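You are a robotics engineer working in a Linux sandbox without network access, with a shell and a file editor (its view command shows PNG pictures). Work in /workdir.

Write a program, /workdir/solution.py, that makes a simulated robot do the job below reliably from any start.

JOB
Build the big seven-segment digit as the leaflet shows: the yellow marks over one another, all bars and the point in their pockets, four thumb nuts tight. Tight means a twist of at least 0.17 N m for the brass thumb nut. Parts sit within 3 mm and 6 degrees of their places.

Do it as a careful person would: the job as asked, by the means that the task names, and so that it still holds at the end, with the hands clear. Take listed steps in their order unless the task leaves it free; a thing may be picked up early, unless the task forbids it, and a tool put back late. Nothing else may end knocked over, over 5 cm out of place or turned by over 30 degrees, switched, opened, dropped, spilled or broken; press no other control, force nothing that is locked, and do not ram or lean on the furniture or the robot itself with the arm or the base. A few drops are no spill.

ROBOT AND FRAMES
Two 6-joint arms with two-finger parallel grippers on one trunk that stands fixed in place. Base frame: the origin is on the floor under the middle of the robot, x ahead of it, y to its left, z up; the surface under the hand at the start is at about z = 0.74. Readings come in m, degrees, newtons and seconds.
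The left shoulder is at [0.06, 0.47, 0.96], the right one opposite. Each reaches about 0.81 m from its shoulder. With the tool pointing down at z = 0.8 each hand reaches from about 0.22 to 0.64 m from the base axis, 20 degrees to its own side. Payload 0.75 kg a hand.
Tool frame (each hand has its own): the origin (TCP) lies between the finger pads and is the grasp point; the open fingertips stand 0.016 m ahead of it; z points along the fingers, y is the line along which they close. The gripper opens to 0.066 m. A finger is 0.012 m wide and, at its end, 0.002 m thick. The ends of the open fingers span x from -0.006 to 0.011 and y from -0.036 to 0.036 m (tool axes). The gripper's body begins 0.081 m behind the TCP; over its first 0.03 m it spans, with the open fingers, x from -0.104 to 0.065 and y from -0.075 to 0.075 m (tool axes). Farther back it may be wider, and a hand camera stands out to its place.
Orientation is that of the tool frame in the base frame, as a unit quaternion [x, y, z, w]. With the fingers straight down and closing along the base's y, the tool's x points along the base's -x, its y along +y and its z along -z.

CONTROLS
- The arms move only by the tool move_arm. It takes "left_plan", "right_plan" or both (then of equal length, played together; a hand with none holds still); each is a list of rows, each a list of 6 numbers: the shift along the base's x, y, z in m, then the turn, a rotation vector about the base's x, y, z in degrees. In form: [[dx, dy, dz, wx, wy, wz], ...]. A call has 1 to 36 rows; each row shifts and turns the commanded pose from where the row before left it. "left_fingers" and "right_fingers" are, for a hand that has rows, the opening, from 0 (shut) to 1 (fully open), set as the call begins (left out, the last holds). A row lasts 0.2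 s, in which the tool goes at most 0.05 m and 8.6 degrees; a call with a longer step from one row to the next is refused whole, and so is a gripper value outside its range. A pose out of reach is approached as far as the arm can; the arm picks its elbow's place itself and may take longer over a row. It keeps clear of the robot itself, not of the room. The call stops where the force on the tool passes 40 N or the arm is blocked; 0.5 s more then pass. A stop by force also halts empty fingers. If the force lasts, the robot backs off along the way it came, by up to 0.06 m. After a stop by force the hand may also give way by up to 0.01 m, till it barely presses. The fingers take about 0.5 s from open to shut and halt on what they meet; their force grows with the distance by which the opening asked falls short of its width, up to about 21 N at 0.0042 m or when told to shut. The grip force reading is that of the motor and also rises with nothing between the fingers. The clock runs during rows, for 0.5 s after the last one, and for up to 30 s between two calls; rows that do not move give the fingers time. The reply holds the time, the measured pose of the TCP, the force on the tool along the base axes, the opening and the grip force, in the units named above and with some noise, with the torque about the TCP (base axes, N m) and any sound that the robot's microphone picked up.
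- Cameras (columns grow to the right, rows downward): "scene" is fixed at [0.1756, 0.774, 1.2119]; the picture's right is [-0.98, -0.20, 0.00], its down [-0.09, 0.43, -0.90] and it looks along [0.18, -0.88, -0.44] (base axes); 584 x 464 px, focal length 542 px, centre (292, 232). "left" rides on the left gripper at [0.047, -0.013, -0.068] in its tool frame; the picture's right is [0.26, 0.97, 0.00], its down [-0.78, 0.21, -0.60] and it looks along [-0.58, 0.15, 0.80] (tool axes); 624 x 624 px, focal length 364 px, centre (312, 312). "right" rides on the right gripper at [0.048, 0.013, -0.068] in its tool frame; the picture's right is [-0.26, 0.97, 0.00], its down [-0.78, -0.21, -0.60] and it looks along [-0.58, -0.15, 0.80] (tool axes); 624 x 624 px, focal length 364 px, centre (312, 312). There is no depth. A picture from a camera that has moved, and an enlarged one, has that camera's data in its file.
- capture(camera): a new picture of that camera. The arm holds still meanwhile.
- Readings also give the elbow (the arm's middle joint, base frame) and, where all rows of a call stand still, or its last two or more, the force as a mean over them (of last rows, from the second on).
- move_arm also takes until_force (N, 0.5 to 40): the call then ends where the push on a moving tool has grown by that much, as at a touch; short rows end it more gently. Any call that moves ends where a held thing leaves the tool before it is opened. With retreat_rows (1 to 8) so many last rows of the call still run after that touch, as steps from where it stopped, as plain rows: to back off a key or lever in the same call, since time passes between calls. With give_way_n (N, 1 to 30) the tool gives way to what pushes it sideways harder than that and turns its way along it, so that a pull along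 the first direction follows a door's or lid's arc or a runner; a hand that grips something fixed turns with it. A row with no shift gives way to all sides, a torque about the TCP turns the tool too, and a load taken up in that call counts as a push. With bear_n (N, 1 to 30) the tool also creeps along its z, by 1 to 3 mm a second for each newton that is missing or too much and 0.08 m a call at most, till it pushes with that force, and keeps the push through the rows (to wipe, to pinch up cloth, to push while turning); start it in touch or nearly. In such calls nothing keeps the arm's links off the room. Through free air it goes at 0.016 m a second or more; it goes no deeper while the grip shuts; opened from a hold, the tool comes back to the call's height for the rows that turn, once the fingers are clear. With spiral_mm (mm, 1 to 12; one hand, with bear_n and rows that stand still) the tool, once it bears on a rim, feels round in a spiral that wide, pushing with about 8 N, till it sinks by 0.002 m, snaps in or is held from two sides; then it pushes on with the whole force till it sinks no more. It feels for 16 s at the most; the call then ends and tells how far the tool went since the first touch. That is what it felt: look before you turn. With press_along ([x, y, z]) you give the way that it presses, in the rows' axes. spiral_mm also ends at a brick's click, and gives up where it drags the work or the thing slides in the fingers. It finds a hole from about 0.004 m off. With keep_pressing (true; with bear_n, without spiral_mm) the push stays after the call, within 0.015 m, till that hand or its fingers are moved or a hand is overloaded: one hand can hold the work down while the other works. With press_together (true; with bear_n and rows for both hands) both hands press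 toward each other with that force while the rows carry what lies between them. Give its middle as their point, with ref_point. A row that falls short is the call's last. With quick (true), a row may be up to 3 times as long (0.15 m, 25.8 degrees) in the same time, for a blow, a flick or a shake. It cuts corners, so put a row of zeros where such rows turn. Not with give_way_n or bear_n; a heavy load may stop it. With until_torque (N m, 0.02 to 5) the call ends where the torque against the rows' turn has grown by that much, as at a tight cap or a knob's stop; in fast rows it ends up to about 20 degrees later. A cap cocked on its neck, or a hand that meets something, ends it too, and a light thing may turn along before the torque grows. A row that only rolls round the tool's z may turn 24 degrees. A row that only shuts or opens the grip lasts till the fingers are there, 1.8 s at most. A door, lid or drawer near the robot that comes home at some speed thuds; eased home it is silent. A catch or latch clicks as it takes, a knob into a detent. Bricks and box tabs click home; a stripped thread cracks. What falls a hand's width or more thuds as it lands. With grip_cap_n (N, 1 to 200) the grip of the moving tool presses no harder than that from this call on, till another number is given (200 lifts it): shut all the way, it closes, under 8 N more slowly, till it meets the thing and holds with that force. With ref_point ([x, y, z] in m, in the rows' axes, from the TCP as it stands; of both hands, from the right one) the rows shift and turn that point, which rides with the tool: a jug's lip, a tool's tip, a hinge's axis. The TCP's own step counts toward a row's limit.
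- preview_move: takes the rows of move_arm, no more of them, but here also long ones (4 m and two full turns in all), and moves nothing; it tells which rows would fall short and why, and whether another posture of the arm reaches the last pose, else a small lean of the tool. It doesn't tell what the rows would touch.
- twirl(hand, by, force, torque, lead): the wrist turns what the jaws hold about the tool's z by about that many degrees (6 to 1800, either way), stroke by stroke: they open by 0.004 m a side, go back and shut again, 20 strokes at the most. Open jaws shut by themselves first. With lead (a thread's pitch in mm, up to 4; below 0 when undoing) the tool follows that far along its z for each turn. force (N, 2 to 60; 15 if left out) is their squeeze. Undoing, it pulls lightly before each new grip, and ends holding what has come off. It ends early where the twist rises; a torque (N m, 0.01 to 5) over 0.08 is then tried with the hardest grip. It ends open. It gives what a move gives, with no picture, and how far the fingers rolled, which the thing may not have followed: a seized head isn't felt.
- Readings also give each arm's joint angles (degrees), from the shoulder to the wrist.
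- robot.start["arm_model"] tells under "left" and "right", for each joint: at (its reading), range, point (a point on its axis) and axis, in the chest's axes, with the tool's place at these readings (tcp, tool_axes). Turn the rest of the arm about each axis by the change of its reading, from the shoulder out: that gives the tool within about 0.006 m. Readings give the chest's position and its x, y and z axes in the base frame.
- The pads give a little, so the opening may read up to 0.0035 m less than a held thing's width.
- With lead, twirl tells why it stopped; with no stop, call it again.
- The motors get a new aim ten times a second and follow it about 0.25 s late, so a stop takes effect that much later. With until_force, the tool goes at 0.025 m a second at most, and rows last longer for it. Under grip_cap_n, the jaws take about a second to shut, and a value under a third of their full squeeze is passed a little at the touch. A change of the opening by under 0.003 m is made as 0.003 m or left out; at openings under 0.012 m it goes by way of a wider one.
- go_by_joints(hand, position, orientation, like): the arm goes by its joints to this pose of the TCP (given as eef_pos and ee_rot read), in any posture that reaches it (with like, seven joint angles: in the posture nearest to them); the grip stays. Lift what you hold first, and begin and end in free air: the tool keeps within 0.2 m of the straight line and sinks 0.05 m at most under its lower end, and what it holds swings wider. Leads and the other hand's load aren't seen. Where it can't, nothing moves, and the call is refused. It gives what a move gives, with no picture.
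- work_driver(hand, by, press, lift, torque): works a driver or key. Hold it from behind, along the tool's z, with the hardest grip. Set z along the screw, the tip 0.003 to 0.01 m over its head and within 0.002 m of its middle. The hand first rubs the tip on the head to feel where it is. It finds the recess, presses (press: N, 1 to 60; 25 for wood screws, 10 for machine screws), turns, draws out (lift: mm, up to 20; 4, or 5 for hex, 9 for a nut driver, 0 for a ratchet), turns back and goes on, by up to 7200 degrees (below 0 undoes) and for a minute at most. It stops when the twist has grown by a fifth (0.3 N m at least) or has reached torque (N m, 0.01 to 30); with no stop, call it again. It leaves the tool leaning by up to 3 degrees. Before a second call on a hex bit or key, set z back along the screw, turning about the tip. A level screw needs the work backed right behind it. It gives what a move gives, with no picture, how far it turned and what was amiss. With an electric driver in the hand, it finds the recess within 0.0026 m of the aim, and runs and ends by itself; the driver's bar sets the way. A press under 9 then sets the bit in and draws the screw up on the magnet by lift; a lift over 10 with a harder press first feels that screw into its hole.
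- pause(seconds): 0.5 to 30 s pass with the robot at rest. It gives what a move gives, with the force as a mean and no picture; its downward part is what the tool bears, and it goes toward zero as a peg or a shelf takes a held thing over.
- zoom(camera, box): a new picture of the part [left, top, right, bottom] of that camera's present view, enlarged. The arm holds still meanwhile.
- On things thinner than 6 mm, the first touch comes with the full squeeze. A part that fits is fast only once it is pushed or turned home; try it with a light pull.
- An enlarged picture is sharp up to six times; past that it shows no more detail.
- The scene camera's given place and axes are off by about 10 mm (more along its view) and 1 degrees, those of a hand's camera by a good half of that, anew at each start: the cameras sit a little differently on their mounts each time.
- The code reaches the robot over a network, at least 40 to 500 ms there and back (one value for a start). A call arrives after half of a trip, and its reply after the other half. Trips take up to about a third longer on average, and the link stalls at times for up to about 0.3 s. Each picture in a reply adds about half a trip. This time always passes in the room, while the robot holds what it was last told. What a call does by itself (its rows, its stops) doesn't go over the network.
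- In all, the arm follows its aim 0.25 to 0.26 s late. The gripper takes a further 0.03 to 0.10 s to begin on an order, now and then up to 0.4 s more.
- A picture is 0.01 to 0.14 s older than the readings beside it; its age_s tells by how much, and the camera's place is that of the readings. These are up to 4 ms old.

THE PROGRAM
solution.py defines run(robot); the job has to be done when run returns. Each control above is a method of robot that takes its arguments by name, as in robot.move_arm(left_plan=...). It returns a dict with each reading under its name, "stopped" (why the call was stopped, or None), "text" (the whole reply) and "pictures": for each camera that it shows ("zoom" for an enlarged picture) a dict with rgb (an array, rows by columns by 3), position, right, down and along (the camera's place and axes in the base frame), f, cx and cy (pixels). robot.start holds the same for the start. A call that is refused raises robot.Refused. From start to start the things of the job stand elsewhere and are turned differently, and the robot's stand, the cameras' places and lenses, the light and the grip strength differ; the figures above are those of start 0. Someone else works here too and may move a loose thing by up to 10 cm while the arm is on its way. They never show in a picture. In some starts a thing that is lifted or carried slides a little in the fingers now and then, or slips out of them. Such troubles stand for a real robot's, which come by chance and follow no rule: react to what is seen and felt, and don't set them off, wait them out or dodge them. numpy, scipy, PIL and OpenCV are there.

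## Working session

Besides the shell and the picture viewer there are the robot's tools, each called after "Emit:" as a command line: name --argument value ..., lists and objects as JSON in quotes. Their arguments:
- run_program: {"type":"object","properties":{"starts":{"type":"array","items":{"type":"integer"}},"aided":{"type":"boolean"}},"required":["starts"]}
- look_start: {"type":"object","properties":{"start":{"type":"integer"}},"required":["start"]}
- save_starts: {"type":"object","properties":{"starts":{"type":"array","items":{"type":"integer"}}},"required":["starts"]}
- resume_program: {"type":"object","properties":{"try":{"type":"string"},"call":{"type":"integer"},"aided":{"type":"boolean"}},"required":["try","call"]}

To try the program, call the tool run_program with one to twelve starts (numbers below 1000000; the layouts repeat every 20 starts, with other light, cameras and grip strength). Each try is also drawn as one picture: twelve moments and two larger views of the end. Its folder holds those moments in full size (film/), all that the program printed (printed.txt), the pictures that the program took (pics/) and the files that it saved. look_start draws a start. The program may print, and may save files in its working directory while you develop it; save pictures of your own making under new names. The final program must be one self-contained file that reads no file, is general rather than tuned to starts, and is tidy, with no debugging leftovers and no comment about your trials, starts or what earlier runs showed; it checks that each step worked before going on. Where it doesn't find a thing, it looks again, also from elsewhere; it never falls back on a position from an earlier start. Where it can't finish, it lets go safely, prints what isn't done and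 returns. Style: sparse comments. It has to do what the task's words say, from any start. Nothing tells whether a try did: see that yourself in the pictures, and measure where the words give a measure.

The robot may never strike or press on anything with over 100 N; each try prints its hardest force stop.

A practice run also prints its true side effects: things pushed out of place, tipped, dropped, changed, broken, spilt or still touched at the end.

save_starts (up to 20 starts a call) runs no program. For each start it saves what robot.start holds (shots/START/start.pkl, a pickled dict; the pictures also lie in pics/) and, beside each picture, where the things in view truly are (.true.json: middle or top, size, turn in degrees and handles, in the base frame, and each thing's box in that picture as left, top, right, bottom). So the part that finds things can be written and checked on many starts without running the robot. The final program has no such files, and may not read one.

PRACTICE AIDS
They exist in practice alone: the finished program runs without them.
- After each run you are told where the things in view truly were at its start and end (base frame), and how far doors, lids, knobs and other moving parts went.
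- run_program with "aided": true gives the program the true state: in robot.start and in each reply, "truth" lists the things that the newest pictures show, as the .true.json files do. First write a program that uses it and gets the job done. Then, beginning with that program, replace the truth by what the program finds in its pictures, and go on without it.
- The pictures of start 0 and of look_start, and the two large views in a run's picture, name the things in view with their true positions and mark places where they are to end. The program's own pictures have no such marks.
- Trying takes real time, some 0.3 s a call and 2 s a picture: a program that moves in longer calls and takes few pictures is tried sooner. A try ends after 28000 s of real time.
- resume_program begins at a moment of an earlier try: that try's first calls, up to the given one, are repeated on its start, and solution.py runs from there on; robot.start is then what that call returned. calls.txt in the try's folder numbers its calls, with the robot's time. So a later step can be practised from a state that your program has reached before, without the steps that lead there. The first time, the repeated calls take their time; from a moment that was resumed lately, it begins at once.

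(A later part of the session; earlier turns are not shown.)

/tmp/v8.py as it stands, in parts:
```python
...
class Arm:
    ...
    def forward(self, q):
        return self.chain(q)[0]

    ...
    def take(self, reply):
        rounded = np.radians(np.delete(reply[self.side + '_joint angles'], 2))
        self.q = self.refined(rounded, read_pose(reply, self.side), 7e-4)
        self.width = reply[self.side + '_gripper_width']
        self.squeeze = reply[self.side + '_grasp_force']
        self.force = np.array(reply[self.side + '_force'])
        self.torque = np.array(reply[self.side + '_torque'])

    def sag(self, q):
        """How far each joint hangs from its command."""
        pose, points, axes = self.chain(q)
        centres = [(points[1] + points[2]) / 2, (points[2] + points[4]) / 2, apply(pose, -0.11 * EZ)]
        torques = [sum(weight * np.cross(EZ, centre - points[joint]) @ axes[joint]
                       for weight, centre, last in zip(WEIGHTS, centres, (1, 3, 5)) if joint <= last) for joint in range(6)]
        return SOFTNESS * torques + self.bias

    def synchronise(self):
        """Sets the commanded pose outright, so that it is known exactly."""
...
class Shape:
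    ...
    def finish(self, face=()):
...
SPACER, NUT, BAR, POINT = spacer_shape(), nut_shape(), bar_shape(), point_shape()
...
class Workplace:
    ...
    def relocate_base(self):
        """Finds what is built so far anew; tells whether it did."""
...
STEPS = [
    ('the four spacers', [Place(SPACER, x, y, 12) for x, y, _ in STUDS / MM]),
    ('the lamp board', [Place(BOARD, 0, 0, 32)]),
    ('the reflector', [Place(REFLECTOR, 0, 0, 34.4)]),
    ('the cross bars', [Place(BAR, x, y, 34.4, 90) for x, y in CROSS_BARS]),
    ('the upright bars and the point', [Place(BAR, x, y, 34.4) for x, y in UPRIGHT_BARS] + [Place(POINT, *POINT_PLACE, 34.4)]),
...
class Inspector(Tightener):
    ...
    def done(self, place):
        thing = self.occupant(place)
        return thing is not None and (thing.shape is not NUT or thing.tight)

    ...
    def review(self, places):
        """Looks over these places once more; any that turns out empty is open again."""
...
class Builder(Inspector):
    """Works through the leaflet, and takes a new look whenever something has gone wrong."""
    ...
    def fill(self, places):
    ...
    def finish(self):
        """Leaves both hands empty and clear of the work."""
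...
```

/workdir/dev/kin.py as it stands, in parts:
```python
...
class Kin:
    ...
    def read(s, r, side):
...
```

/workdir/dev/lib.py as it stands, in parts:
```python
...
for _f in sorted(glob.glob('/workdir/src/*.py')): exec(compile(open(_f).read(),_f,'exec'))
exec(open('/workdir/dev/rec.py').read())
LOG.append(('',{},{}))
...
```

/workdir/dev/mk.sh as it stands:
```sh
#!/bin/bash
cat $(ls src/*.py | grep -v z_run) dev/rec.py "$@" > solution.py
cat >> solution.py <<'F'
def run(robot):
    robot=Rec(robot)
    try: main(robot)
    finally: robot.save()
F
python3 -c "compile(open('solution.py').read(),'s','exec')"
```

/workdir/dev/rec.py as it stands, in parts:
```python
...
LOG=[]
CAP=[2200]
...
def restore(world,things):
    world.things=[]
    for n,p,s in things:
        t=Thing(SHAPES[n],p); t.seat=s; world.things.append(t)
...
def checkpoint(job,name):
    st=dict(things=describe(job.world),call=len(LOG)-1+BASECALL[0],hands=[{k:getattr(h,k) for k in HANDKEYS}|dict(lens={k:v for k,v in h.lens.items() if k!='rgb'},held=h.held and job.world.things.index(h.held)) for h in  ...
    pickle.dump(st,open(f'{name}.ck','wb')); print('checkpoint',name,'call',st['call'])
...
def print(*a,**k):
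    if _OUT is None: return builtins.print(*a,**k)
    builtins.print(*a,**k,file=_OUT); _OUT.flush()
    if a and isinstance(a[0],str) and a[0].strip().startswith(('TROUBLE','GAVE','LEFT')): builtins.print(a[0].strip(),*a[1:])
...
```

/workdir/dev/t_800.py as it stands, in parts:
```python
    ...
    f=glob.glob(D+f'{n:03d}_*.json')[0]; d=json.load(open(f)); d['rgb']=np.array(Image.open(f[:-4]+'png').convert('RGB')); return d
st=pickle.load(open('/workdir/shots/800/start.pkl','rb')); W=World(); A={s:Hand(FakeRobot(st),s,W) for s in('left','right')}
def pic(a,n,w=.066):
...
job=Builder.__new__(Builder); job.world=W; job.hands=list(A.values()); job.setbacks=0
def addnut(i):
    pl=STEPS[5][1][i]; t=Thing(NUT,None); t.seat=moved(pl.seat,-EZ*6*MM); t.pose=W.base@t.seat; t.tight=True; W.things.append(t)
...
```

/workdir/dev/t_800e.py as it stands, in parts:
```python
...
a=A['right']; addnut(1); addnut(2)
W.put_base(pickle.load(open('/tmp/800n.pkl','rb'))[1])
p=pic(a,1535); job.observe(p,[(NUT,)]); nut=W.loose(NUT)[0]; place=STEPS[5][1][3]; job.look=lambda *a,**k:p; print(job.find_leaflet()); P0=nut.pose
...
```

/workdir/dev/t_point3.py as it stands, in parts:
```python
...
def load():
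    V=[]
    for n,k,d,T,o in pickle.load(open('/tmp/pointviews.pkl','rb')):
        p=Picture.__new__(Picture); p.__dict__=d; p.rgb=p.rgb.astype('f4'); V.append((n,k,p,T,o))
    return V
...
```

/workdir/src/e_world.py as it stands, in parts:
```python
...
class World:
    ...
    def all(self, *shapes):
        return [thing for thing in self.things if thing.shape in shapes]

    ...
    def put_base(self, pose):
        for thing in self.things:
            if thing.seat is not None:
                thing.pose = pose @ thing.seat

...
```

```bash
cd /workdir; cat src/b_arm.py src/i_hand.py
```

```text
DOWN = np.diag([-1.0, 1.0, -1.0])
LINKS = np.array([[0, 0, 0], [0.05955, 0, 0.3], [0, 0, 0.3], [0, 0, 0], [0, 0, 0], [0, 0, 0.1998]])
LOWEST = np.radians([-170, -100, 26, -170, 15, -170])
HIGHEST = np.radians([170, 66, 170, 170, 122, 170])
PLAY = np.radians([0.27, 0.64, 0.36, 0, 0, 0.42])
FLICK = np.radians([0, 0, 0, 0, 0, 1.3])
SOFTNESS = np.radians([0, 0.15, 0.135, 0.7, 0.35, 0])
WEIGHTS = np.array([7.8, 8.8, 7.8])
FULL_OPENING = 0.066


def pointing(yaw, pitch=0.0, roll=0.0):
    """A tool orientation; a positive pitch leans the fingertips toward the camera's side."""
    return turn(EZ, yaw) @ DOWN @ turn(EY, pitch) @ turn(EX, roll)


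def read_pose(reply, side):
    return frame(reply[side + '_eef_pos'], Rotation.from_quat(reply[side + '_ee_rot']).as_matrix())


def camera_pose(picture):
    left, _, right = np.linalg.svd(np.array([picture['right'], picture['down'], picture['along']]).T)
    return frame(picture['position'], left @ right)


def steps(start, end, pace=1.0):
    """Joint positions on the way to the end, close enough to be rows."""
    swing = np.abs(end - start)
    count = math.ceil(max(swing.sum() / 0.14, swing[:3].sum() / 0.06, 1e-6) / pace)
    return list(np.linspace(start, end, count + 1)[1:])


class Arm:
    """One arm. Poses are true ones: the joints' readings plus their calibrated offsets."""

    def __init__(self, robot, side):
        self.robot, self.side = robot, side
        self.sign = 1 if side == 'left' else -1
        self.shoulder = np.array(robot.start['chest position']).round(3) + [0.06, 0.47 * self.sign, 0]
        self.axes = np.array([-self.sign * EZ, EY, EY, -self.sign * EZ, EY, -self.sign * EZ])
        self.offset, self.shift, self.bias = np.zeros(6), np.zeros(3), np.zeros(6)
        self.shut = False
        self.take(robot.start)
        self.command = self.q - self.sag(self.q)
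        self.aim = self.forward(self.command)
        self.nominal_mount = inv(self.forward(self.q)) @ camera_pose(robot.start['pictures'][side])
        self.mount = self.nominal_mount

    def chain(self, q):
        point, rotation, points, axes = self.shoulder, np.eye(3), [], []
        for axis, link, amount in zip(self.axes, LINKS, q):
            points.append(point)
            axes.append(rotation @ axis)
            rotation = rotation @ rot(axis * amount)
            point = point + rotation @ link
        return frame(point, rotation), np.array(points), np.array(axes)

    def forward(self, q):
        return self.chain(q)[0]

    def jacobian(self, q, at=np.zeros(3)):
        pose, points, axes = self.chain(q)
        return np.c_[np.cross(axes, apply(pose, at) - points), axes].T

    def solve(self, poses):
        """The joint readings that put the tool at each pose; not numbers where it is out of reach."""
        x, y, z = np.moveaxis(poses[..., :3, 3] - LINKS[5, 2] * poses[..., :3, 2] - self.shoulder - self.shift, -1, 0)
        upper, fore, skew = norm(LINKS[1]), LINKS[2, 2], math.atan2(LINKS[1, 0], LINKS[1, 2])
        cosine = np.clip((x * x + y * y + z * z - upper ** 2 - fore ** 2) / (2 * upper * fore), -1, 1)
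        bend, heading = np.arccos(cosine), np.arctan2(y, x)
        lean = np.arctan2(np.hypot(x, y), z) - np.arctan2(fore * np.sin(bend), upper + fore * cosine)
        wrist = np.swapaxes(spin(2, heading) @ spin(1, lean + bend), -1, -2) @ poses[..., :3, :3]
        q = np.stack([-self.sign * heading, lean - skew, bend + skew,
                      -self.sign * np.arctan2(wrist[..., 1, 2], wrist[..., 0, 2]),
                      np.arccos(np.clip(wrist[..., 2, 2], -1, 1)),
                      -self.sign * np.arctan2(wrist[..., 2, 1], -wrist[..., 2, 0])], -1) - self.offset
        return np.where(((q > LOWEST) & (q < HIGHEST)).all(-1, keepdims=True), q, np.nan)

    def pose_at(self, q):
        return moved(self.forward(q + self.offset), self.shift)

    @property
    def pose(self):
        return self.pose_at(self.q)

    def refined(self, q, measured, spread):
        """The joints near q that best explain a measured tool pose."""
        weights = np.r_[np.full(3, 1e4), np.full(3, 1 / spread)]
        system = np.r_[self.jacobian(q) * weights[:, None], np.eye(6) * 2e3]
        wanted = np.r_[gap(measured, self.forward(q)) * weights, np.zeros(6)]
        return q + np.linalg.lstsq(system, wanted, rcond=None)[0]

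    def take(self, reply):
        rounded = np.radians(np.delete(reply[self.side + '_joint angles'], 2))
        self.q = self.refined(rounded, read_pose(reply, self.side), 7e-4)
        self.width = reply[self.side + '_gripper_width']
        self.squeeze = reply[self.side + '_grasp_force']
        self.force = np.array(reply[self.side + '_force'])
        self.torque = np.array(reply[self.side + '_torque'])

    def sag(self, q):
        """How far each joint hangs from its command."""
        pose, points, axes = self.chain(q)
        centres = [(points[1] + points[2]) / 2, (points[2] + points[4]) / 2, apply(pose, -0.11 * EZ)]
        torques = [sum(weight * np.cross(EZ, centre - points[joint]) @ axes[joint]
                       for weight, centre, last in zip(WEIGHTS, centres, (1, 3, 5)) if joint <= last) for joint in range(6)]
        return SOFTNESS * torques + self.bias

    def synchronise(self):
        """Sets the commanded pose outright, so that it is known exactly."""
        pose = self.forward(self.command)
        with contextlib.suppress(self.robot.Refused):
            self.take(self.robot.go_by_joints(
                hand=self.side, position=pose[:3, 3].tolist(), orientation=Rotation.from_matrix(pose[:3, :3]).as_quat().tolist(),
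                like=np.insert(np.degrees(self.command), 2, 0).tolist()))
            self.aim = pose

    def row_to(self, pose):
        """The next row, in the robot's own resolution, so that rounding does not add up."""
        step = gap(pose, self.aim)
        row = np.r_[step[:3].round(4), np.degrees(step[3:]).round(2)]
        self.aim = nudged(self.aim, np.r_[row[:3], np.radians(row[3:])])
        return row

    def send(self, commands, **options):
        """Plays joint commands as rows."""
        for first in range(0, len(commands), 36):
            plan = np.array([self.row_to(self.forward(q)) for q in commands[first:first + 36]])
            try:
                reply = self.robot.move_arm(**{self.side + '_plan': plan.tolist()}, **options)
                self.take(reply)
                self.command, stopped = commands[first + len(plan) - 1], reply['stopped']
            except self.robot.Refused as refusal:
                stopped = refusal
            note(side=self.side, q=self.q, c=self.command, sag=self.sag(self.q))  #dbg
            if stopped or np.abs(self.q - self.command).max() > np.radians(9):
                self.command = self.q - self.sag(self.q)
                self.aim = self.forward(self.command)
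                raise Trouble(f'the {self.side} arm stopped ({stopped or "it fell short"})')

    def resting_command(self):
        return np.where(PLAY > 0, self.q - self.sag(self.q), self.command)

    def grip_option(self, opening):
        self.shut = opening == 0
        return {self.side + '_fingers': float(min(opening / FULL_OPENING, 1))}

    def through(self, waypoints, pace=1.0, play=(PLAY, PLAY), opening=None):
        """Goes through these joint positions, with the sag and the joints' play (backward, forward) taken up."""
        if not np.isfinite(waypoints).all():
            raise Trouble('the ' + self.side + ' arm cannot reach that far')
        commands = [self.command] + [self.resting_command()] * 3 * (opening is not None)
        for before, q in zip([self.q, *waypoints], waypoints):
            way = np.clip((q - before) / np.radians(0.1), -1, 1)
            commands += steps(commands[-1], q - self.sag(q) + way * np.where(way < 0, *play), pace)
        self.send(commands[1:] + commands[-1:], **({} if opening is None else self.grip_option(opening)))

    def nudge(self, error, at, levers, push=0.0, care=1.0, touching=False):
        """One step that takes the tool's point `at` through this error.

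        Joints that stick land only roughly, so they are held in the middle of their play unless they are needed.
        Small turns are only followed along with a larger one, hence the flick of the last joint.
        """
        weights = np.r_[1, 1, 0.6, levers]
        jacobian = self.jacobian(self.q + self.offset, at) * weights[:, None]
        scatter = (care * np.radians([0.1, 0.05, 0.13, 0, 0, 0]) * np.linalg.norm(jacobian, axis=0)) ** 2
        best = None
        for turning, shoulder, elbow in itertools.product((0, 1), repeat=3):
            free = np.array([turning, shoulder or push > 0, elbow, 1, 1, 1])
            change = np.linalg.lstsq(np.r_[jacobian * free, np.eye(6) * 0.01], np.r_[error * weights, np.zeros(6)], rcond=None)[0]
            cost = norm(jacobian @ change - error * weights) ** 2 + scatter @ free
            if best is None or cost < best[0]:
                best = cost, change, np.r_[(np.sign(change) * free)[:5], 1]
        _, change, way = best
        if push > 0:
            change[1], way[1] = max(change[1], 0) + push / np.hypot(*(self.pose[:2, 3] - self.shoulder[:2])), 1
        command = self.q + change - self.sag(self.q) + PLAY * way
        self.send(steps(self.command, command - FLICK) + [command])
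        if not touching:
            self.bias[3:5] += 0.25 * (self.q - self.command - self.sag(self.q))[3:5]

    def fingers(self, opening):
        """Sets the opening with the arm at rest, and waits till the fingers are there or grip."""
        rest = self.resting_command()
        for _ in range(4):
            self.send([rest] * 2, **self.grip_option(opening))
            if abs(self.width - min(opening, FULL_OPENING)) < 0.004 or (self.shut and self.squeeze > 12):
                return


LEVERS = (0.05, 0.05, 0.02)
FINGER_TINT, BASE_TINT = (0.09, 0.2), (0.03, 0.05)


def valid(q):
    return np.isfinite(q).all(-1)


@functools.lru_cache(None)
def orientations(yaws, pitches, rolls=(0,)):
    return np.array([frame(rotation=pointing(*angles)) for angles in itertools.product(yaws, pitches, rolls)])


class Hand(Arm):
    """An arm with its camera and its load, moving among the things of the world."""

    def __init__(self, robot, side, world):
        super().__init__(robot, side)
        self.world, self.lens = world, robot.start['pictures'][side]
        self.held, self.grip, self.origin, self.parked, self.calibrated = None, None, None, False, False
        self.gains = np.ones(3)
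        self.balance(self.placed(self.lens).finger_colour(), FINGER_TINT, 0.8)

    def balance(self, colour, usual, share=1.0):
        """Takes out the camera's colour cast, judged by a surface whose usual tint is known."""
        warm, dry = share * (np.array(tint(colour)) - usual)
        self.gains = self.gains * np.exp([-warm, 0, dry])

    def placed(self, data, q=None, width=None):
        """The picture with its camera at the place that the calibration gives."""
        q = self.refined(self.q, camera_pose(data) @ inv(self.nominal_mount), 2e-4) if q is None else q
        tool, width = self.pose_at(q), self.width if width is None else width
        fingers = [moved_planes(tool, planes) for planes in finger_solids(round(width, 4))]
        picture = Picture(data, self.gains, tool @ self.mount, fingers)
        picture.q, picture.data, picture.tool, picture.width = q, data, tool, width
        return picture

    def snap(self, middle=None, radius=0.0):
        """A picture; with a middle, an enlarged one of what lies within the radius."""
        whole = self.placed(self.lens, self.q)
        half = 1e3 if middle is None else max(52, radius * whole.focal / max(whole.local(middle)[2], 0.01))
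        if half > 0.4 * whole.size.min():
            data = self.robot.capture(camera=self.side)['pictures'][self.side]
        else:
            pixel = np.clip(whole.project(middle), half, whole.size - half)
            part = np.r_[pixel - half, pixel + half].round().astype(int).tolist()
            data = self.robot.zoom(camera=self.side, box=part)['pictures']['zoom']
        note(side=self.side, q=self.q, width=self.width, things=describe(self.world), held=self.held and (self.held.shape.name, self.grip))  #dbg
        return self.placed(data)

    def outline(self):
        load = []
        if self.held:
            (x0, y0, z0), (x1, y1, z1) = self.held.shape.corners.min(0) / MM, self.held.shape.corners.max(0) / MM
            load = [apply(self.grip, block(x0, x1, y0, y1, z0, z1))]
        return Outline(self.width, load)

    def travel(self, q):
        """Goes to these joint positions on the lowest path that is free."""
        if not valid(q):
            raise Trouble('the ' + self.side + ' arm cannot reach that far')
        room = self.world.gauge(self.outline(), self.held) if self.world.things else lambda pose: 1
        needed = min(0.018, room(self.pose) - 2 * MM, room(self.pose_at(q)) - 2 * MM)
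        detours = [[end - np.radians(lift) * np.eye(6)[1] for end in (self.q, q)] for lift in (0, 4, 8, 13, 20)]
        tucked = [np.r_[end[0], np.radians([-8, 98]), end[3:]] for end in (self.q, q)]
        best = None
        for stops in detours + [[detours[2][0], *tucked, detours[2][1]]]:
            path = [self.q, *stops, q]
            least = min(room(self.pose_at(between)) for a, b in itertools.pairwise(path)
                        for between in np.linspace(a, b, 2 + int(np.abs(b - a) @ (40, 40, 30, 15, 15, 9))))
            if best is None or least > best[0]:
                best = least, [b for a, b in itertools.pairwise(path) if norm(b - a) > 1e-6]
            if least > needed:
                break
        if best[0] < min(needed, 0.004):
            raise Trouble('no free path for the ' + self.side + ' hand')
        self.parked = False
        self.through(best[1], 0.75 if self.held else 1)

    def open_wide(self):
        if self.width < FULL_OPENING - 0.004:
            self.fingers(FULL_OPENING)

    def park(self):
        if not self.parked:
            self.travel(self.solve(frame((0.25, 0.45 * self.sign, 1.0), pointing(0))))
            self.parked = True

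    def lift(self, height):
        """Goes straight up, as far as the arm reaches."""
        rises = np.linspace(0, height, 2 + int(max(height, 0) / 0.008))[1:]
        path = list(itertools.takewhile(valid, self.solve(np.array([moved(self.pose, EZ * rise) for rise in rises]))))
        if path and height > 0:
            self.through(path)

    def viewpoints(self, target, distance, turned):
        """Joint positions from which the camera sees the target past the fingers, and how obliquely."""
        sight = unit([-0.29, 0.075 * self.sign, 0.95])
        poses = moved(turned @ frame(-self.mount[:3, 3] - distance * sight), target)
        q, oblique = self.solve(poses), np.degrees(np.arccos(-turned[:, 2, :3] @ sight))
        keep = valid(q) & (q[:, 2] > 0.55) & (np.abs(q[:, 5]) < 2.7) & (oblique < 44)
        return q[keep], oblique[keep]

    def look(self, target, distance, radius=None, unlike=None):
        """A picture of the target from above, or None; with `unlike`, from another side than that eye's."""
        q, oblique = self.viewpoints(target, distance, orientations(range(-180, 180, 15), range(-40, 41, 10), (-15, 0, 15)))
        cost = np.abs(q - self.q) @ (1, 1, 1, 0.6, 0.6, 0.3) + (oblique / 20) ** 2
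        if unlike is not None:
            cost += [8 * ramp(angle((self.pose_at(one) @ self.mount)[:3, 3] - target, unlike - target), 35, 10) for one in q]
        room = self.world.gauge(self.outline(), self.held)
        for one in q[np.argsort(cost)[:60]]:
            if room(self.pose_at(one)) > 0.015:
                self.travel(one)
                return self.snap() if radius is None else self.snap(target, radius)
        return None

    def error(self, goal, at):
        return gap(goal @ frame(at), self.pose @ frame(at))

    def height(self, goal, at):
        return -self.error(goal, at)[2]

    def sink(self, goal, at, height, tolerance, levers=LEVERS, touching=False):
        """Lowers the tool's point `at` along the goal's vertical, to this height over it; False if it is held up."""
        push = 0.0
        for step in range(45):
            if step == 12 and not touching:
                self.synchronise()
            error = self.error(goal, at)
            above, aside = -error[2] - height, norm(error[:2]) + levers[2] * abs(error[5]) / 2
            note(err=error.copy(), lag=push, phase='touch' if touching else 'sink')  #dbg
            if above < 0.8 * MM and (aside < tolerance + step * 3e-5 or above < -2 * MM):
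                return True
            feed = np.clip((0.9 if touching else 0.6) * above, 1.5 * MM, 15 * MM)
            feed *= above > 0.8 * MM and aside < tolerance + 0.2 * above + step * 3e-5
            care = 1 if above < 0.012 else 0.4
            self.nudge(np.r_[error[:2], -feed, error[3:]], at, levers, push * (feed > 0), care, touching)
            progress = self.error(goal, at)[2] - error[2]
            if feed and progress < 0.5 * feed and (self.force[2] > 6 or push > 3.5 * MM):
                note(err=self.error(goal, at), lag=push, phase='held')  #dbg
                return False
            if feed:
                push = push + MM if progress < 0.5 * feed else max(0.0, push - 0.5 * progress)
        return False

    def settle(self, goal, at, tolerance):
        for _ in range(4):
            error = self.error(goal, at)
            if norm(error[:3] * (1, 1, 0.7)) < tolerance:
                break
            self.nudge(error, at, LEVERS, care=0.5)

    def ease(self, goal, at, rise, levers):
        """Takes the load off what holds it up, and back over the goal."""
        error = self.error(goal, at)
        self.nudge(np.r_[error[:2], rise, error[3:]], at, levers, touching=True)

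    def back_off(self, goal, at, height, levers):
        """Raises the load to this height in short steps, so that it stays in line with what guides it."""
        for _ in range(12):
            short = height - self.height(goal, at)
            if short < 2 * MM:
                break
            self.ease(goal, at, min(short, 7 * MM), levers)

    def pass_rim(self, goal, at, height, spread, levers, attempts):
        """Gets the load past a rim that it may meet at this height, by setting it down at one spot after another."""
        for attempt in attempts:
            aim = moved(goal, turn(EZ, 137.5 * attempt) @ EX * spread * math.sqrt(max(attempt - 1, 0)))
            self.sink(aim, at, height + 2 * MM, 0.7 * MM, levers)
            if self.sink(aim, at, height - 5 * MM, 3 * MM, levers, True) or self.height(aim, at) < height - 2.4 * MM:
                return True
            error = self.error(aim, at)  #dbg
            self.ease(aim, at, 3 * MM, levers)
            print(f'[{(-error[2] - height) * 1e3:.1f} {error[0] * 1e3:.1f},{error[1] * 1e3:.1f}]', end='')  #dbg
        return False
```

```bash
cd /workdir/dev; cat > mk800.py <<'E'
from t_800 import *
addnut(1); addnut(2)
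W.put_base(pickle.load(open('/tmp/800n.pkl','rb'))[1])
for h in job.hands: h.calibrated=True
os.chdir('/workdir/dev'); checkpoint(job,'s800')
E
cat > x48.py <<'E'
def main(robot):
    old=robot.start
    robot.start=pickle.load(open('/workdir/shots/800/start.pkl','rb'))
    st=pickle.load(open('/workdir/dev/s800.ck','rb')); job=Builder(robot); restore(job.world,st['things'])
    for h,d in zip(job.hands,st['hands']):
        h.offset,h.mount,h.shift,h.gains,h.calibrated=d['offset'],d['mount'],d['shift'],d['gains'],True
        h.take(old); h.command=h.q-h.sag(h.q); h.aim=h.forward(h.command); h.held=None; h.shut=False
        h.synchronise()
    for t in job.world.all(NUT): t.tight=True; t.turned=2100
    CAP[0]=800
    try:
        job.relocate_base()
        job.fill(STEPS[5][1])
        job.review([p for _,ps in STEPS[3:] for p in ps])
    except (Trouble,Capped) as e: print('GAVE UP',repr(e))
    job.finish()
    print('\nLEFT',[n for n,ps in STEPS if not all(job.done(p) for p in ps)],len(LOG),'calls')
E
python3 mk800.py; cat ../src/e_world.py ../src/m_nuts.py; cat lib.py | head -40
```

```text
checkpoint s800 call 0


TABLE, TRAY = 0.740, 0.749
TRAY_HALF = np.array([135, 380]) * MM
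TRAY_RIM = np.array([a + (b - a) * share for a, b in itertools.pairwise(raised(box(-135, 135, -380, 380), 0)[[0, 1, 2, 3, 0]])
                     for share in np.linspace(0, 1, 120)])
RAILS = raised(np.array([(x, y) for x in (-74, -67, 67, 74) for y in range(110, 201, 5)]), 8)
DECK_X, DECK_Z = 0.192, 0.834
DECK_EDGE = np.linspace((DECK_X, -0.6, DECK_Z), (DECK_X, 0.6, DECK_Z), 120)
PLATE_HALF = np.array([107, 62]) * MM
NEAREST_LEAFLET = frame(EX * 0.1473)


class Thing:
    def __init__(self, shape, pose):
        self.shape, self.pose, self.seat, self.cramped = shape, pose, None, False
        self.turned, self.enough, self.closing, self.twist, self.tight = 0, np.inf, 0, 0.0, False

    @property
    def middle(self):
        return apply(self.pose, self.shape.middle)

    @property
    def solids(self):
        return [moved_planes(self.pose, planes) for planes in self.shape.solids]


class World:
    """Where the things lie, as last seen. A thing with a seat is built in, and moves with the base."""

    def __init__(self):
        self.things, self.failures, self.blocked, self.set_downs, self.leaflet = [], [], [], 0, None

    def all(self, *shapes):
        return [thing for thing in self.things if thing.shape in shapes]

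    def loose(self, *shapes):
        return [thing for thing in self.all(*shapes) if thing.seat is None]

    @property
    def base(self):
        return self.all(BASE)[0].pose

    @property
    def topmost(self):
        """The last plate that was built in."""
        return max((plate for plate in self.all(*PLATES) if plate.seat is not None), key=lambda plate: plate.seat[2, 3])

    def forget(self, *things):
        self.things = [thing for thing in self.things if thing not in things]

    def failures_near(self, point, radius):
        return sum(norm((spot - point)[:2]) < radius for spot in self.failures)

    def put_base(self, pose):
        for thing in self.things:
            if thing.seat is not None:
                thing.pose = pose @ thing.seat

    def floor(self, points, plates=True):
        """The height of the table, tray or plate under these points."""
        local = apply(inv(self.base), points)
        level = np.where((np.abs(local[..., :2]) < TRAY_HALF).all(-1), TRAY, TABLE)
        for plate in self.all(*PLATES) if plates else ():
            local = apply(inv(plate.pose), points)
            top = points[..., 2] - (local[..., 2] - plate.shape.top) / max(plate.pose[2, 2], 0.5)
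            level = np.where((np.abs(local[..., :2]) < PLATE_HALF).all(-1), np.maximum(level, top), level)
        return level

    def solids(self, *but):
        return [solid for thing in self.things if thing not in but for solid in thing.solids]

    def cloud(self, *but):
        return np.concatenate([apply(thing.pose, thing.shape.cloud) for thing in self.things if thing not in but])

    def from_leaflet(self, points):
        """How far points are from the leaflet, which is taken to be as near as it can be till it has been measured."""
        x = apply(inv(self.base @ NEAREST_LEAFLET if self.leaflet is None else self.leaflet), points).T[0]
        _, y, z = apply(inv(self.base), points).T
        return np.max([0.37 * z - 0.93 * x, np.abs(y - 0.09) - 0.26, z - 0.28], axis=0)

    def gauge(self, outline, *but):
        """A function that tells how much room a hand has at a pose: to things, table, leaflet and the robot's deck."""
        cloud, to_base = np.r_[apply(self.base, np.r_[TRAY_RIM, RAILS]), DECK_EDGE, self.cloud(*but)], inv(self.base)

        def room(pose):
            corners = apply(pose, outline.corners)
            _, y, z = apply(to_base, corners).T
            leaflet, neighbours = self.from_leaflet(corners), np.maximum(0.49 - y, z - 0.07)
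            deck = np.maximum(corners[:, 0] - DECK_X, corners[:, 2] - DECK_Z) - 0.005
            free = np.min([leaflet, neighbours, deck, corners[:, 2] - self.floor(corners, False)], axis=0) - outline.margins
            near = cloud[((cloud > corners.min(0) - 0.03) & (cloud < corners.max(0) + 0.03)).all(1)]
            return min(free.min(), outline.distance(apply(inv(pose), near)) if len(near) else 0.03)
        return room


NUT_SEAT, THREAD_TOP, THREAD_PITCH = 0.0545, 0.0605, 0.001
SURELY_FREE, SNUG, AMPLE, UTMOST = np.array([5.3, 6.1, 6.9, 9]) * 360
PINCH, STROKE_OPENING = 0.008, 0.04
FIRM_TWIST, FIRM_STROKES, CLOSING_STROKES = 0.2, 3, 2


def turning_done(nut):
    """The most that a nut at this height can have been turned, in degrees."""
    return max(THREAD_TOP + 1.3 * MM - nut.seat[2, 3], 0) / THREAD_PITCH * 360


def turning_left(nut):
    """About how far a nut at this height has still to be turned, in degrees."""
    return (nut.seat[2, 3] - NUT_SEAT) / THREAD_PITCH * 360


class Tightener(Carrier):
    """Screws nuts down, stroke by stroke; a leaning hand swings around the stud."""

    def sight_nut(self, nut, picture):
        """Measures a nut's height on its stud and follows the tray if that has crept; tells how well the nut was seen."""
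        others = self.world.solids(nut)
        fit = max((Fit(NUT, [picture], guess, (1, 1, 1, 0.3, 0.3, 8), FINE, others) for guess in turned(nut.pose, (0, 10, 20))),
                  key=lambda fit: fit.support)
        print(f'nut s{fit.support:.2f}', (gap(fit.pose, nut.pose)[:3] * 1e3).round(1), f'z{(fit.pose[2, 3] - TRAY) * 1e3:.1f}', end=' ')  #dbg
        if fit.support > 0.5:
            shift = gap(fit.pose, nut.pose)[:3]
            nut.seat = moved(nut.seat, shift * EZ)
            self.world.put_base(moved(self.world.base, shift * (1, 1, 0)))
            if turning_left(nut) < 360:
                nut.enough = min(nut.enough, max(nut.turned + turning_left(nut) + 400, AMPLE))
        return fit.support

    def swing(self, strokes, nut, start, end, opening=None):
        """Swings the hand around the nut from one heading to another; gives the joint positions on the way."""
        yaws = np.linspace(start, end, 2 + int(abs(end - start) / (6.1 if strokes.pitch else 7.1)))
        way = strokes.hand.solve(turning_poses(apply(nut.pose, EZ * PINCH), strokes.pitch, yaws))
        strokes.hand.through(way[1:], 3, strokes.play, opening)
        return way

    def swing_back(self, strokes, nut, start, end):
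        """Swings with open fingers, and learns from it how far the arm's joints stay behind."""
        way = self.swing(strokes, nut, start, end, STROKE_OPENING)
        for joint, (step, short) in enumerate(zip(way[-1, :3] - way[-2, :3], way[-1] - strokes.hand.q)):
            if abs(step) > np.radians(0.15):
                entry = int(step > 0), joint
                strokes.play[entry] = np.clip(strokes.play[entry] + 0.6 * short * np.sign(step), 0, np.radians(2))

    def stroke(self, strokes, nut, start, end):
        """Grips and turns; tells whether the nut held against it, by its twist or by forcing the hand aside."""
        hand, centre = strokes.hand, apply(nut.pose, EZ * PINCH)
        print(E6(hand.error(turning_poses(centre, strokes.pitch, [start])[0], PINCH_POINT)), end=' ')  #dbg
        hand.settle(turning_poses(centre, strokes.pitch, [start])[0], PINCH_POINT, 2.5 * MM)
        hand.fingers(0)
        if abs(hand.width - 0.023) > 0.003:
            raise Trouble('the nut was missed')
        before = apply(hand.pose, PINCH_POINT)
        nut.turned += start - end
        nut.seat[2, 3] = max(nut.seat[2, 3] - (start - end) / 360 * THREAD_PITCH, min(nut.seat[2, 3], NUT_SEAT))
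        self.world.put_base(self.world.base)
        self.swing(strokes, nut, start, end)
        twist = hand.torque[2] + np.cross(hand.pose[:3, 3] - centre, hand.force)[2]
        aside = norm((apply(hand.pose, PINCH_POINT) - before)[:2])
        nut.twist = max(nut.twist, twist)
        print(f'tw {twist:.2f} as {aside * 1e3:.1f} w{hand.width * 1e3:.1f}', E6(hand.error(turning_poses(centre, strokes.pitch, [end])[0], PINCH_POINT)), hand.force, np.degrees(strokes.play[[1, 0], [1, 2]]), end=' ')  #dbg
        if hand.width < 0.012:
            raise Trouble('the fingers slipped off the nut')
        return twist > FIRM_TWIST or aside > 3.5 * MM

    def run_down(self, strokes, nut):
        """Turns till the nut holds against several strokes or, where that is not felt, well past the thread's end.

        How much twist the pads pass on depends on where they meet the nut's flats, so the last strokes are staggered.
        """
        firm, held, shifts, yaw, sighted, best_seen = 0, False, 0, strokes.finish, nut.turned, 0
        truthshot(strokes.hand, nut, 'before')  #dbg
        while nut.closing < CLOSING_STROKES:
            down = nut.closing > 0 or nut.turned >= (SNUG if firm >= FIRM_STROKES else min(nut.enough, UTMOST))
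            free, shifts = min(SURELY_FREE - nut.turned, turning_left(nut) + 180), shifts + (down or not held)
            start, end = strokes.next(free, firm, shifts)
            print('\n  ', round(nut.turned), f'e{end - strokes.finish:.0f} c{down:d}', end=' ')  #dbg
            self.swing_back(strokes, nut, yaw, start)
            if nut.turned > 2100: truthshot(strokes.hand, nut, 'mid')  #dbg
            if nut.turned - sighted >= (200 if free > 60 else 120) or firm:
                seen, sighted = self.sight_nut(nut, strokes.hand.snap()), nut.turned
                best_seen = max(best_seen, seen)
                if seen < 0.68 * best_seen:
                    raise Trouble('the nut has moved with the tray')
            nut.closing += down
            held = self.stroke(strokes, nut, start, end) and free <= 60
            firm, yaw = max(firm + (1 if held else -1), 0), end
        print('firm', firm)  #dbg

    def tighten(self, nut, whim):
        low = apply(self.world.base, np.r_[nut.seat[:2, 3], NUT_SEAT + PINCH])
        strokes = plan_strokes(self.hands, self.world, nut, low, STROKE_OPENING, whim)
        if not strokes:
            raise Trouble('no hand can turn the nut')
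        hand = self.use(strokes.hand)
        print('\nstrokes', hand.side, strokes.pitch, round(strokes.first - strokes.last), round(strokes.finish - strokes.last), f'c{len(LOG) + BASECALL[0]}', (self.world.base[:2, 3] * 1e3).round(1), round(yaw_of(self.world.base), 1))  #dbg
        hand.fingers(STROKE_OPENING)
        hand.travel(hand.solve(turning_poses(low + EZ * 0.035, strokes.pitch, [strokes.finish])[0]))
        hand.synchronise()
        picture = hand.snap()
        self.check_base(picture)
        if self.sight_nut(nut, picture) < 0.5:
            raise Trouble('the nut is not on its stud')
        hand.sink(turning_poses(apply(nut.pose, EZ * PINCH), strokes.pitch, [strokes.finish])[0], PINCH_POINT, 0.0, 1.5 * MM)
        self.run_down(strokes, nut)
        hand.fingers(STROKE_OPENING)
        truthshot(hand, nut, 'after')  #dbg
        hand.lift(0.04)
        picture = hand.snap()
        self.sight_nut(nut, picture)
        nut.tight = turning_left(nut) < 3 * 360
        if not nut.tight:
            nut.turned, nut.enough, nut.closing = turning_done(nut), np.inf, 0
            raise Trouble('the nut has not run down its thread')
        print(f'A nut is down after {nut.turned / 360:.1f} turns of the fingers, with a twist of up to {nut.twist:.2f} N m.')
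        if not self.check_base(picture):
            self.relocate_base()
import glob,pickle,json,sys,time,os
for _f in sorted(glob.glob('/workdir/src/*.py')): exec(compile(open(_f).read(),_f,'exec'))
exec(open('/workdir/dev/rec.py').read())
LOG.append(('',{},{}))
from PIL import Image
from tile import tile
np.set_printoptions(suppress=True,linewidth=220,precision=2)
class FakeRobot:
    def __init__(s,start):
        s.start=start
        for p in start['pictures'].values(): p.setdefault('rgb',np.zeros((624,624,3),'u1')+np.array([22,19,14],'u1'))
def loadrun(name):
    """log entries with rgb attached (lazy path)"""
    d=f'/workdir/runs/{name}'; L=pickle.load(open(d+'/log.pkl','rb'))
    F=[f for f in sorted(glob.glob(d+'/pics/*.png'),key=lambda f:int(os.path.basename(f).split('_')[0])) if not os.path.basename(f).startswith('000_')]
    P=[r for n,k,r in L[1:] if r['pictures']]
    for f,r in zip(F[::-1],P[::-1]): r["file"]=f
    return L,P
def data(r):
    d=dict(list(r['pictures'].values())[0]); d['rgb']=np.array(Image.open(r['file']).convert('RGB')); return d
def overlay(pic,items,gain=1.2,fingers=None,im=None):
    im=np.clip(pic.rgb*gain,0,255).astype('u1') if im is None else im
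    for shape,pose,*col in items:
        c,o=visible_edges(shape,pose,pic)
        for u in pic.project(apply(pose,shape.points[c])): cv2.circle(im,(int(u[0]*16),int(u[1]*16)),14,col[0] if col else (255,0,255),-1,cv2.LINE_AA,4)
    return im
def picof(a,r):
    d=data(r); q=a.refined(r['q'],camera_pose(d)@inv(a.nominal_mount),2e-4)
    return a.placed(d,q,r['width'])
def calib_run(name,verbose=True):
    L,P=loadrun(name); rb=FakeRobot(L[0][2]); A={s:Hand(rb,s,World()) for s in ('left','right')}; plates={}; out=[]
    for side,a in A.items():
        pics=[picof(a,r) for r in P if r.get('tag')=='cal' and r['side']==side]
        S=[]
        for p in pics:
            for sh,f in plates_in(p,(BASE,BOARD,REFLECTOR)).items(): S.append(Sighting(p,f)); plates.setdefault(sh,f.pose)
        m=calibrate(a,S,plates,side=='right',False); n0=len(S)
        for reaches in (COARSE[1:],FINE):
            pics=[a.placed(p.data,p.q,.066) for p in pics]; S=[]; F=[]
            for p in pics:
```

```bash
cd /workdir; bash dev/mk.sh dev/x48.py; mkdir -p /tmp/h48; cd /tmp/h48; cat > t.py <<'E'
import pickle,copy
src=open('/workdir/solution.py').read(); G={}
exec(compile(src,'s','exec'),G)
st=pickle.load(open('/workdir/shots/800/start.pkl','rb'))
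class R:
    class Refused(Exception): pass
    start=st; n=0
    def __getattr__(s,name):
        def f(**k):
            R.n+=1
            if R.n>60: raise SystemExit('60 calls made, harness runs')
            r=copy.copy(st); r['stopped']=None; return r
        return f
G['run'](R())
E
python3 t.py 2>&1 | tail -20
```

```text
GAVE UP Trouble('the left arm stopped (it fell short)')
LEFT ['the four tight nuts'] 8 calls
```

Emit:
resume_program --try "047_start800" --call 1414 --aided false

```text
start 800: the program ran to its end; ended at 3183 s after 405 calls; force stops 0; side effects: none; picture: runs/049_start800/film.png
truly, at the start (base frame, m): green lamp board middle [0.385, 0.075, 0.765], turned -90.0 degrees; black reflector middle [0.385, -0.235, 0.759], turned -90.0 degrees; red decimal point middle [0.452, -0.435, 0.76], turned 37.0 degrees; red segment bar middle [0.295, -0.345, 0.76], turned -90.0 degrees; red segment bar middle [0.295, -0.42, 0.76], turned -90.0 degrees; red segment bar middle [0.347, -0.345, 0.76], turned -90.0 degrees; red segment bar middle [0.347, -0.42, 0.76], turned -90.0 degrees; red segment bar middle [0.399, -0.345, 0.76], turned -90.0 degrees; red segment bar middle [0.399, -0.42, 0.76], turned -90.0 degrees; red segment bar middle [0.451, -0.345, 0.76], turned -90.0 degrees; white spacer middle [0.385, 0.21, 0.759], turned -107.0 degrees; white spacer middle [0.445, 0.201, 0.759], turned 56.0 degrees; white spacer middle [0.338, 0.251, 0.759], turned -104.0 degrees; white spacer middle [0.269, 0.297, 0.759], turned -108.0 degrees; brass thumb nut middle [0.293, 0.231, 0.756], turned 104.0 degrees; brass thumb nut middle [0.31, 0.321, 0.747], turned -73.0 degrees
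truly, at the end (base frame, m): green lamp board middle [0.386, -0.078, 0.789], turned -91.0 degrees; black reflector middle [0.386, -0.078, 0.793], turned -92.0 degrees; red decimal point middle [0.329, -0.125, 0.794], turned -146.0 degrees; red segment bar middle [0.415, -0.051, 0.794], turned 179.0 degrees; red segment bar middle [0.357, -0.106, 0.794], turned 178.0 degrees; red segment bar middle [0.33, -0.077, 0.794], turned -92.0 degrees; red segment bar middle [0.359, -0.05, 0.794], turned 178.0 degrees; red segment bar middle [0.386, -0.078, 0.794], turned -92.0 degrees; red segment bar middle [0.413, -0.107, 0.794], turned 179.0 degrees; red segment bar middle [0.442, -0.08, 0.794], turned -91.0 degrees; white spacer middle [0.479, -0.033, 0.771], turned -86.0 degrees; white spacer middle [0.295, -0.028, 0.771], turned -111.0 degrees; brass thumb nut middle [0.292, -0.124, 0.811], turned -108.0 degrees; brass thumb nut middle [0.295, -0.028, 0.811], turned -86.0 degrees; brass thumb nut middle [0.477, -0.129, 0.811], turned 43.0 degrees; brass thumb nut middle [0.479, -0.033, 0.811], turned 136.0 degrees
TROUBLE the right arm stopped (stopped in row 5 (right hand): the held thing left the tool; the co c38 
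TROUBLE the nut is not on its stud c82 
LEFT [] 406 calls
```

View /workdir/runs/049_start800/film.png

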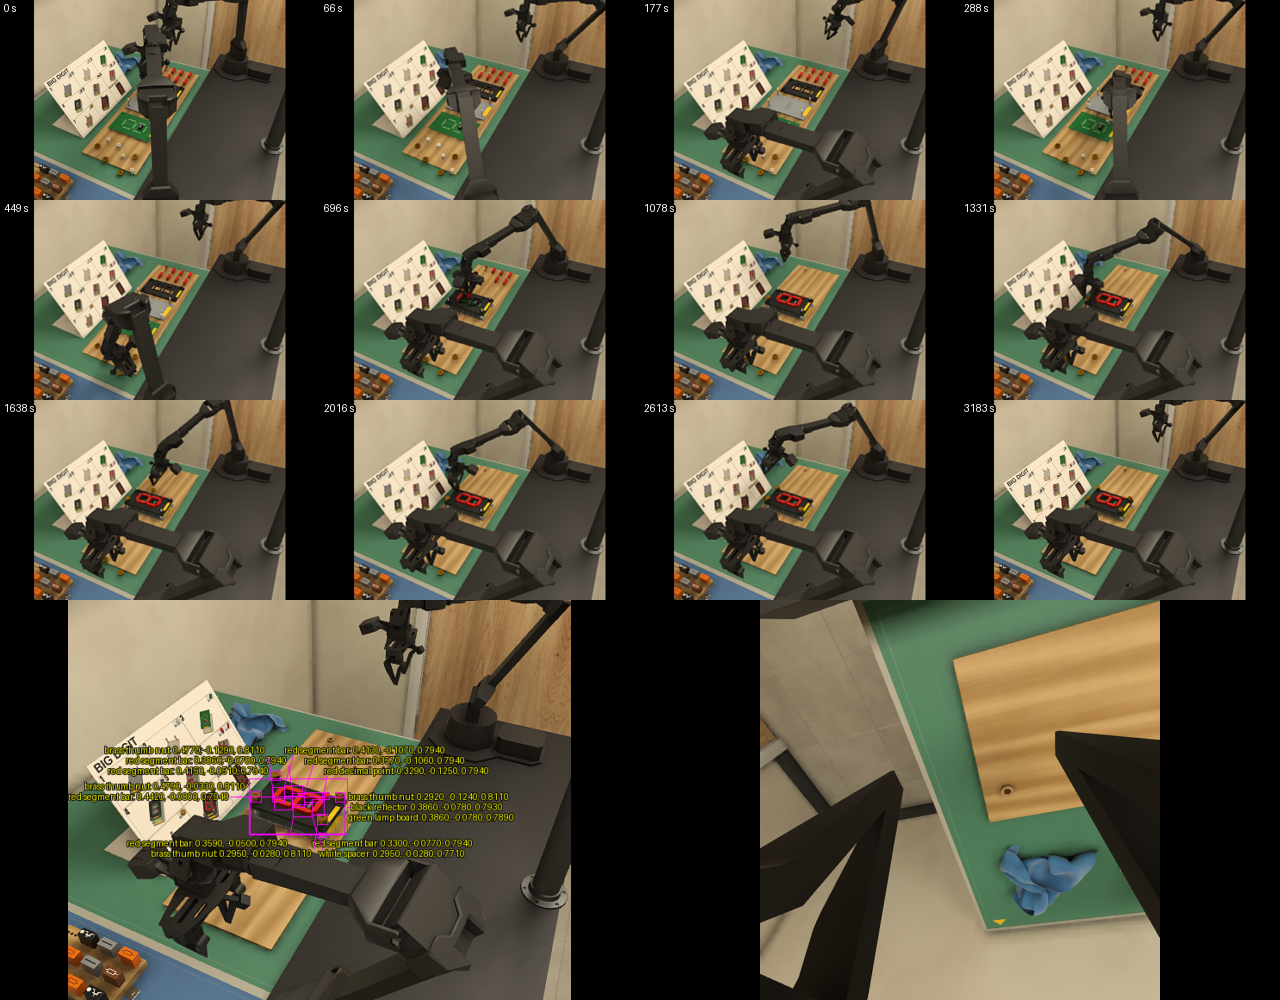

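```bash
cd /workdir; ls runs/049_start800; cut -c1-260 runs/049_start800/out.txt | grep -v '^   [0-9]' | head -70; cmp solution.py solution_v7.py | head -1
```

```text
calls.txt
film
film.png
log.pkl
out.txt
pics
printed.txt
solution.py
base s0.91 n233 [0.0 0.1 -0.0 -0.0 0.0 -0.0] 
nut [-92.0, -48.0] c23 right relay 19.4 tilt 151 8,52 pick s0.81 [0.5 -0.0 0.7 -0.5 0.2 0.0] err [1.7 1.3 2.5 -0.3 -0.1 -0.1] w22.5/33

TROUBLE the right arm stopped (stopped in row 5 (right hand): the held thing left the tool; the co c38 
base s0.80 n196 [-0.0 0.0 0.0 -0.0 -0.0 -0.0] base s0.88 n146 [-0.2 -0.6 -0.0 -0.0 -0.0 0.0] sits s0.34 n31 [1.0 0.8 -3.9 -1.4 1.9 -0.3] 
nut [-92.0, -48.0] c49 right final 17.5 tilt 0 15,15 pick s0.75 [-0.4 0.3 -1.3 0.2 0.5 0.1] err [-0.2 0.7 -0.1 -0.2 -0.1 -0.1] w22.2/33
  grip s0.69 n54 [-0.5 0.6 0.3 -0.9 -1.3 1.9] base s1.00 n79 [-0.0 0.4 -0.3 0.0 -0.0 -0.0] |in [0.2 0.7 -1.1 0.7 -0.5 -0.4]  grip s0.79 n56 [0.2 0.1 -0.3 -0.9 0.2 2.5] off [0.2 0.6 -1.4 0.4 -0.5 2.3] sits s1.00 n62 [0.3 -0.2 -8.9 -0.5 -0.8 8.3] 
strokes right 0.0 300 142 c78 [376.7 -84.8] -2.6
base s0.83 n85 [0.0 -0.1 0.2 -0.1 -0.0 -0.0] nut s0.49 [-0.3 -1.2 -4.3] z56.0 
TROUBLE the nut is not on its stud c82 
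base s0.87 n183 [-0.0 0.1 -0.0 -0.0 -0.0 -0.0] base s0.98 n118 [0.2 -0.5 0.1 0.0 0.0 0.0] sits s0.88 n65 [0.5 -0.5 -8.2 0.4 0.3 7.4] 
strokes right 0.0 300 142 c90 [376.8 -85.4] -2.6
base s0.79 n83 [-0.3 0.4 -0.3 -0.1 -0.1 -0.0] nut s0.68 [-0.3 -1.3 -8.7] z51.5 
 TRUE before [-92, -48] [] [] 0 0.0 

 TRUE after [-92, -48] [] [] 2550 0.11 nut s0.82 [-0.8  0.4  0.3] z50.6 A nut is down after 7.1 turns of the fingers, with a twist of up to 0.11 N m.
base s0.83 n89 [0.5 0.6 -0.2 -0.0 -0.1 -0.3] base s0.88 n174 [0.2 -0.0 0.4 0.1 0.1 0.1] sits s0.86 n81 [-0.1 0.1 1.3 -0.3 0.7 0.2] sits s0.80 n56 [0.4 -0.0 1.0 0.7 -0.3 0.1] sits s0.88 n60 [0.0 0.3 -0.6 1.2 -0.5 -0.2] sits s0.84 n59 [0.1 -0.2 -0.0 -0.7 -0.1 0.
LEFT [] 406 calls
solution.py solution_v7.py differ: byte 303, line 12
```

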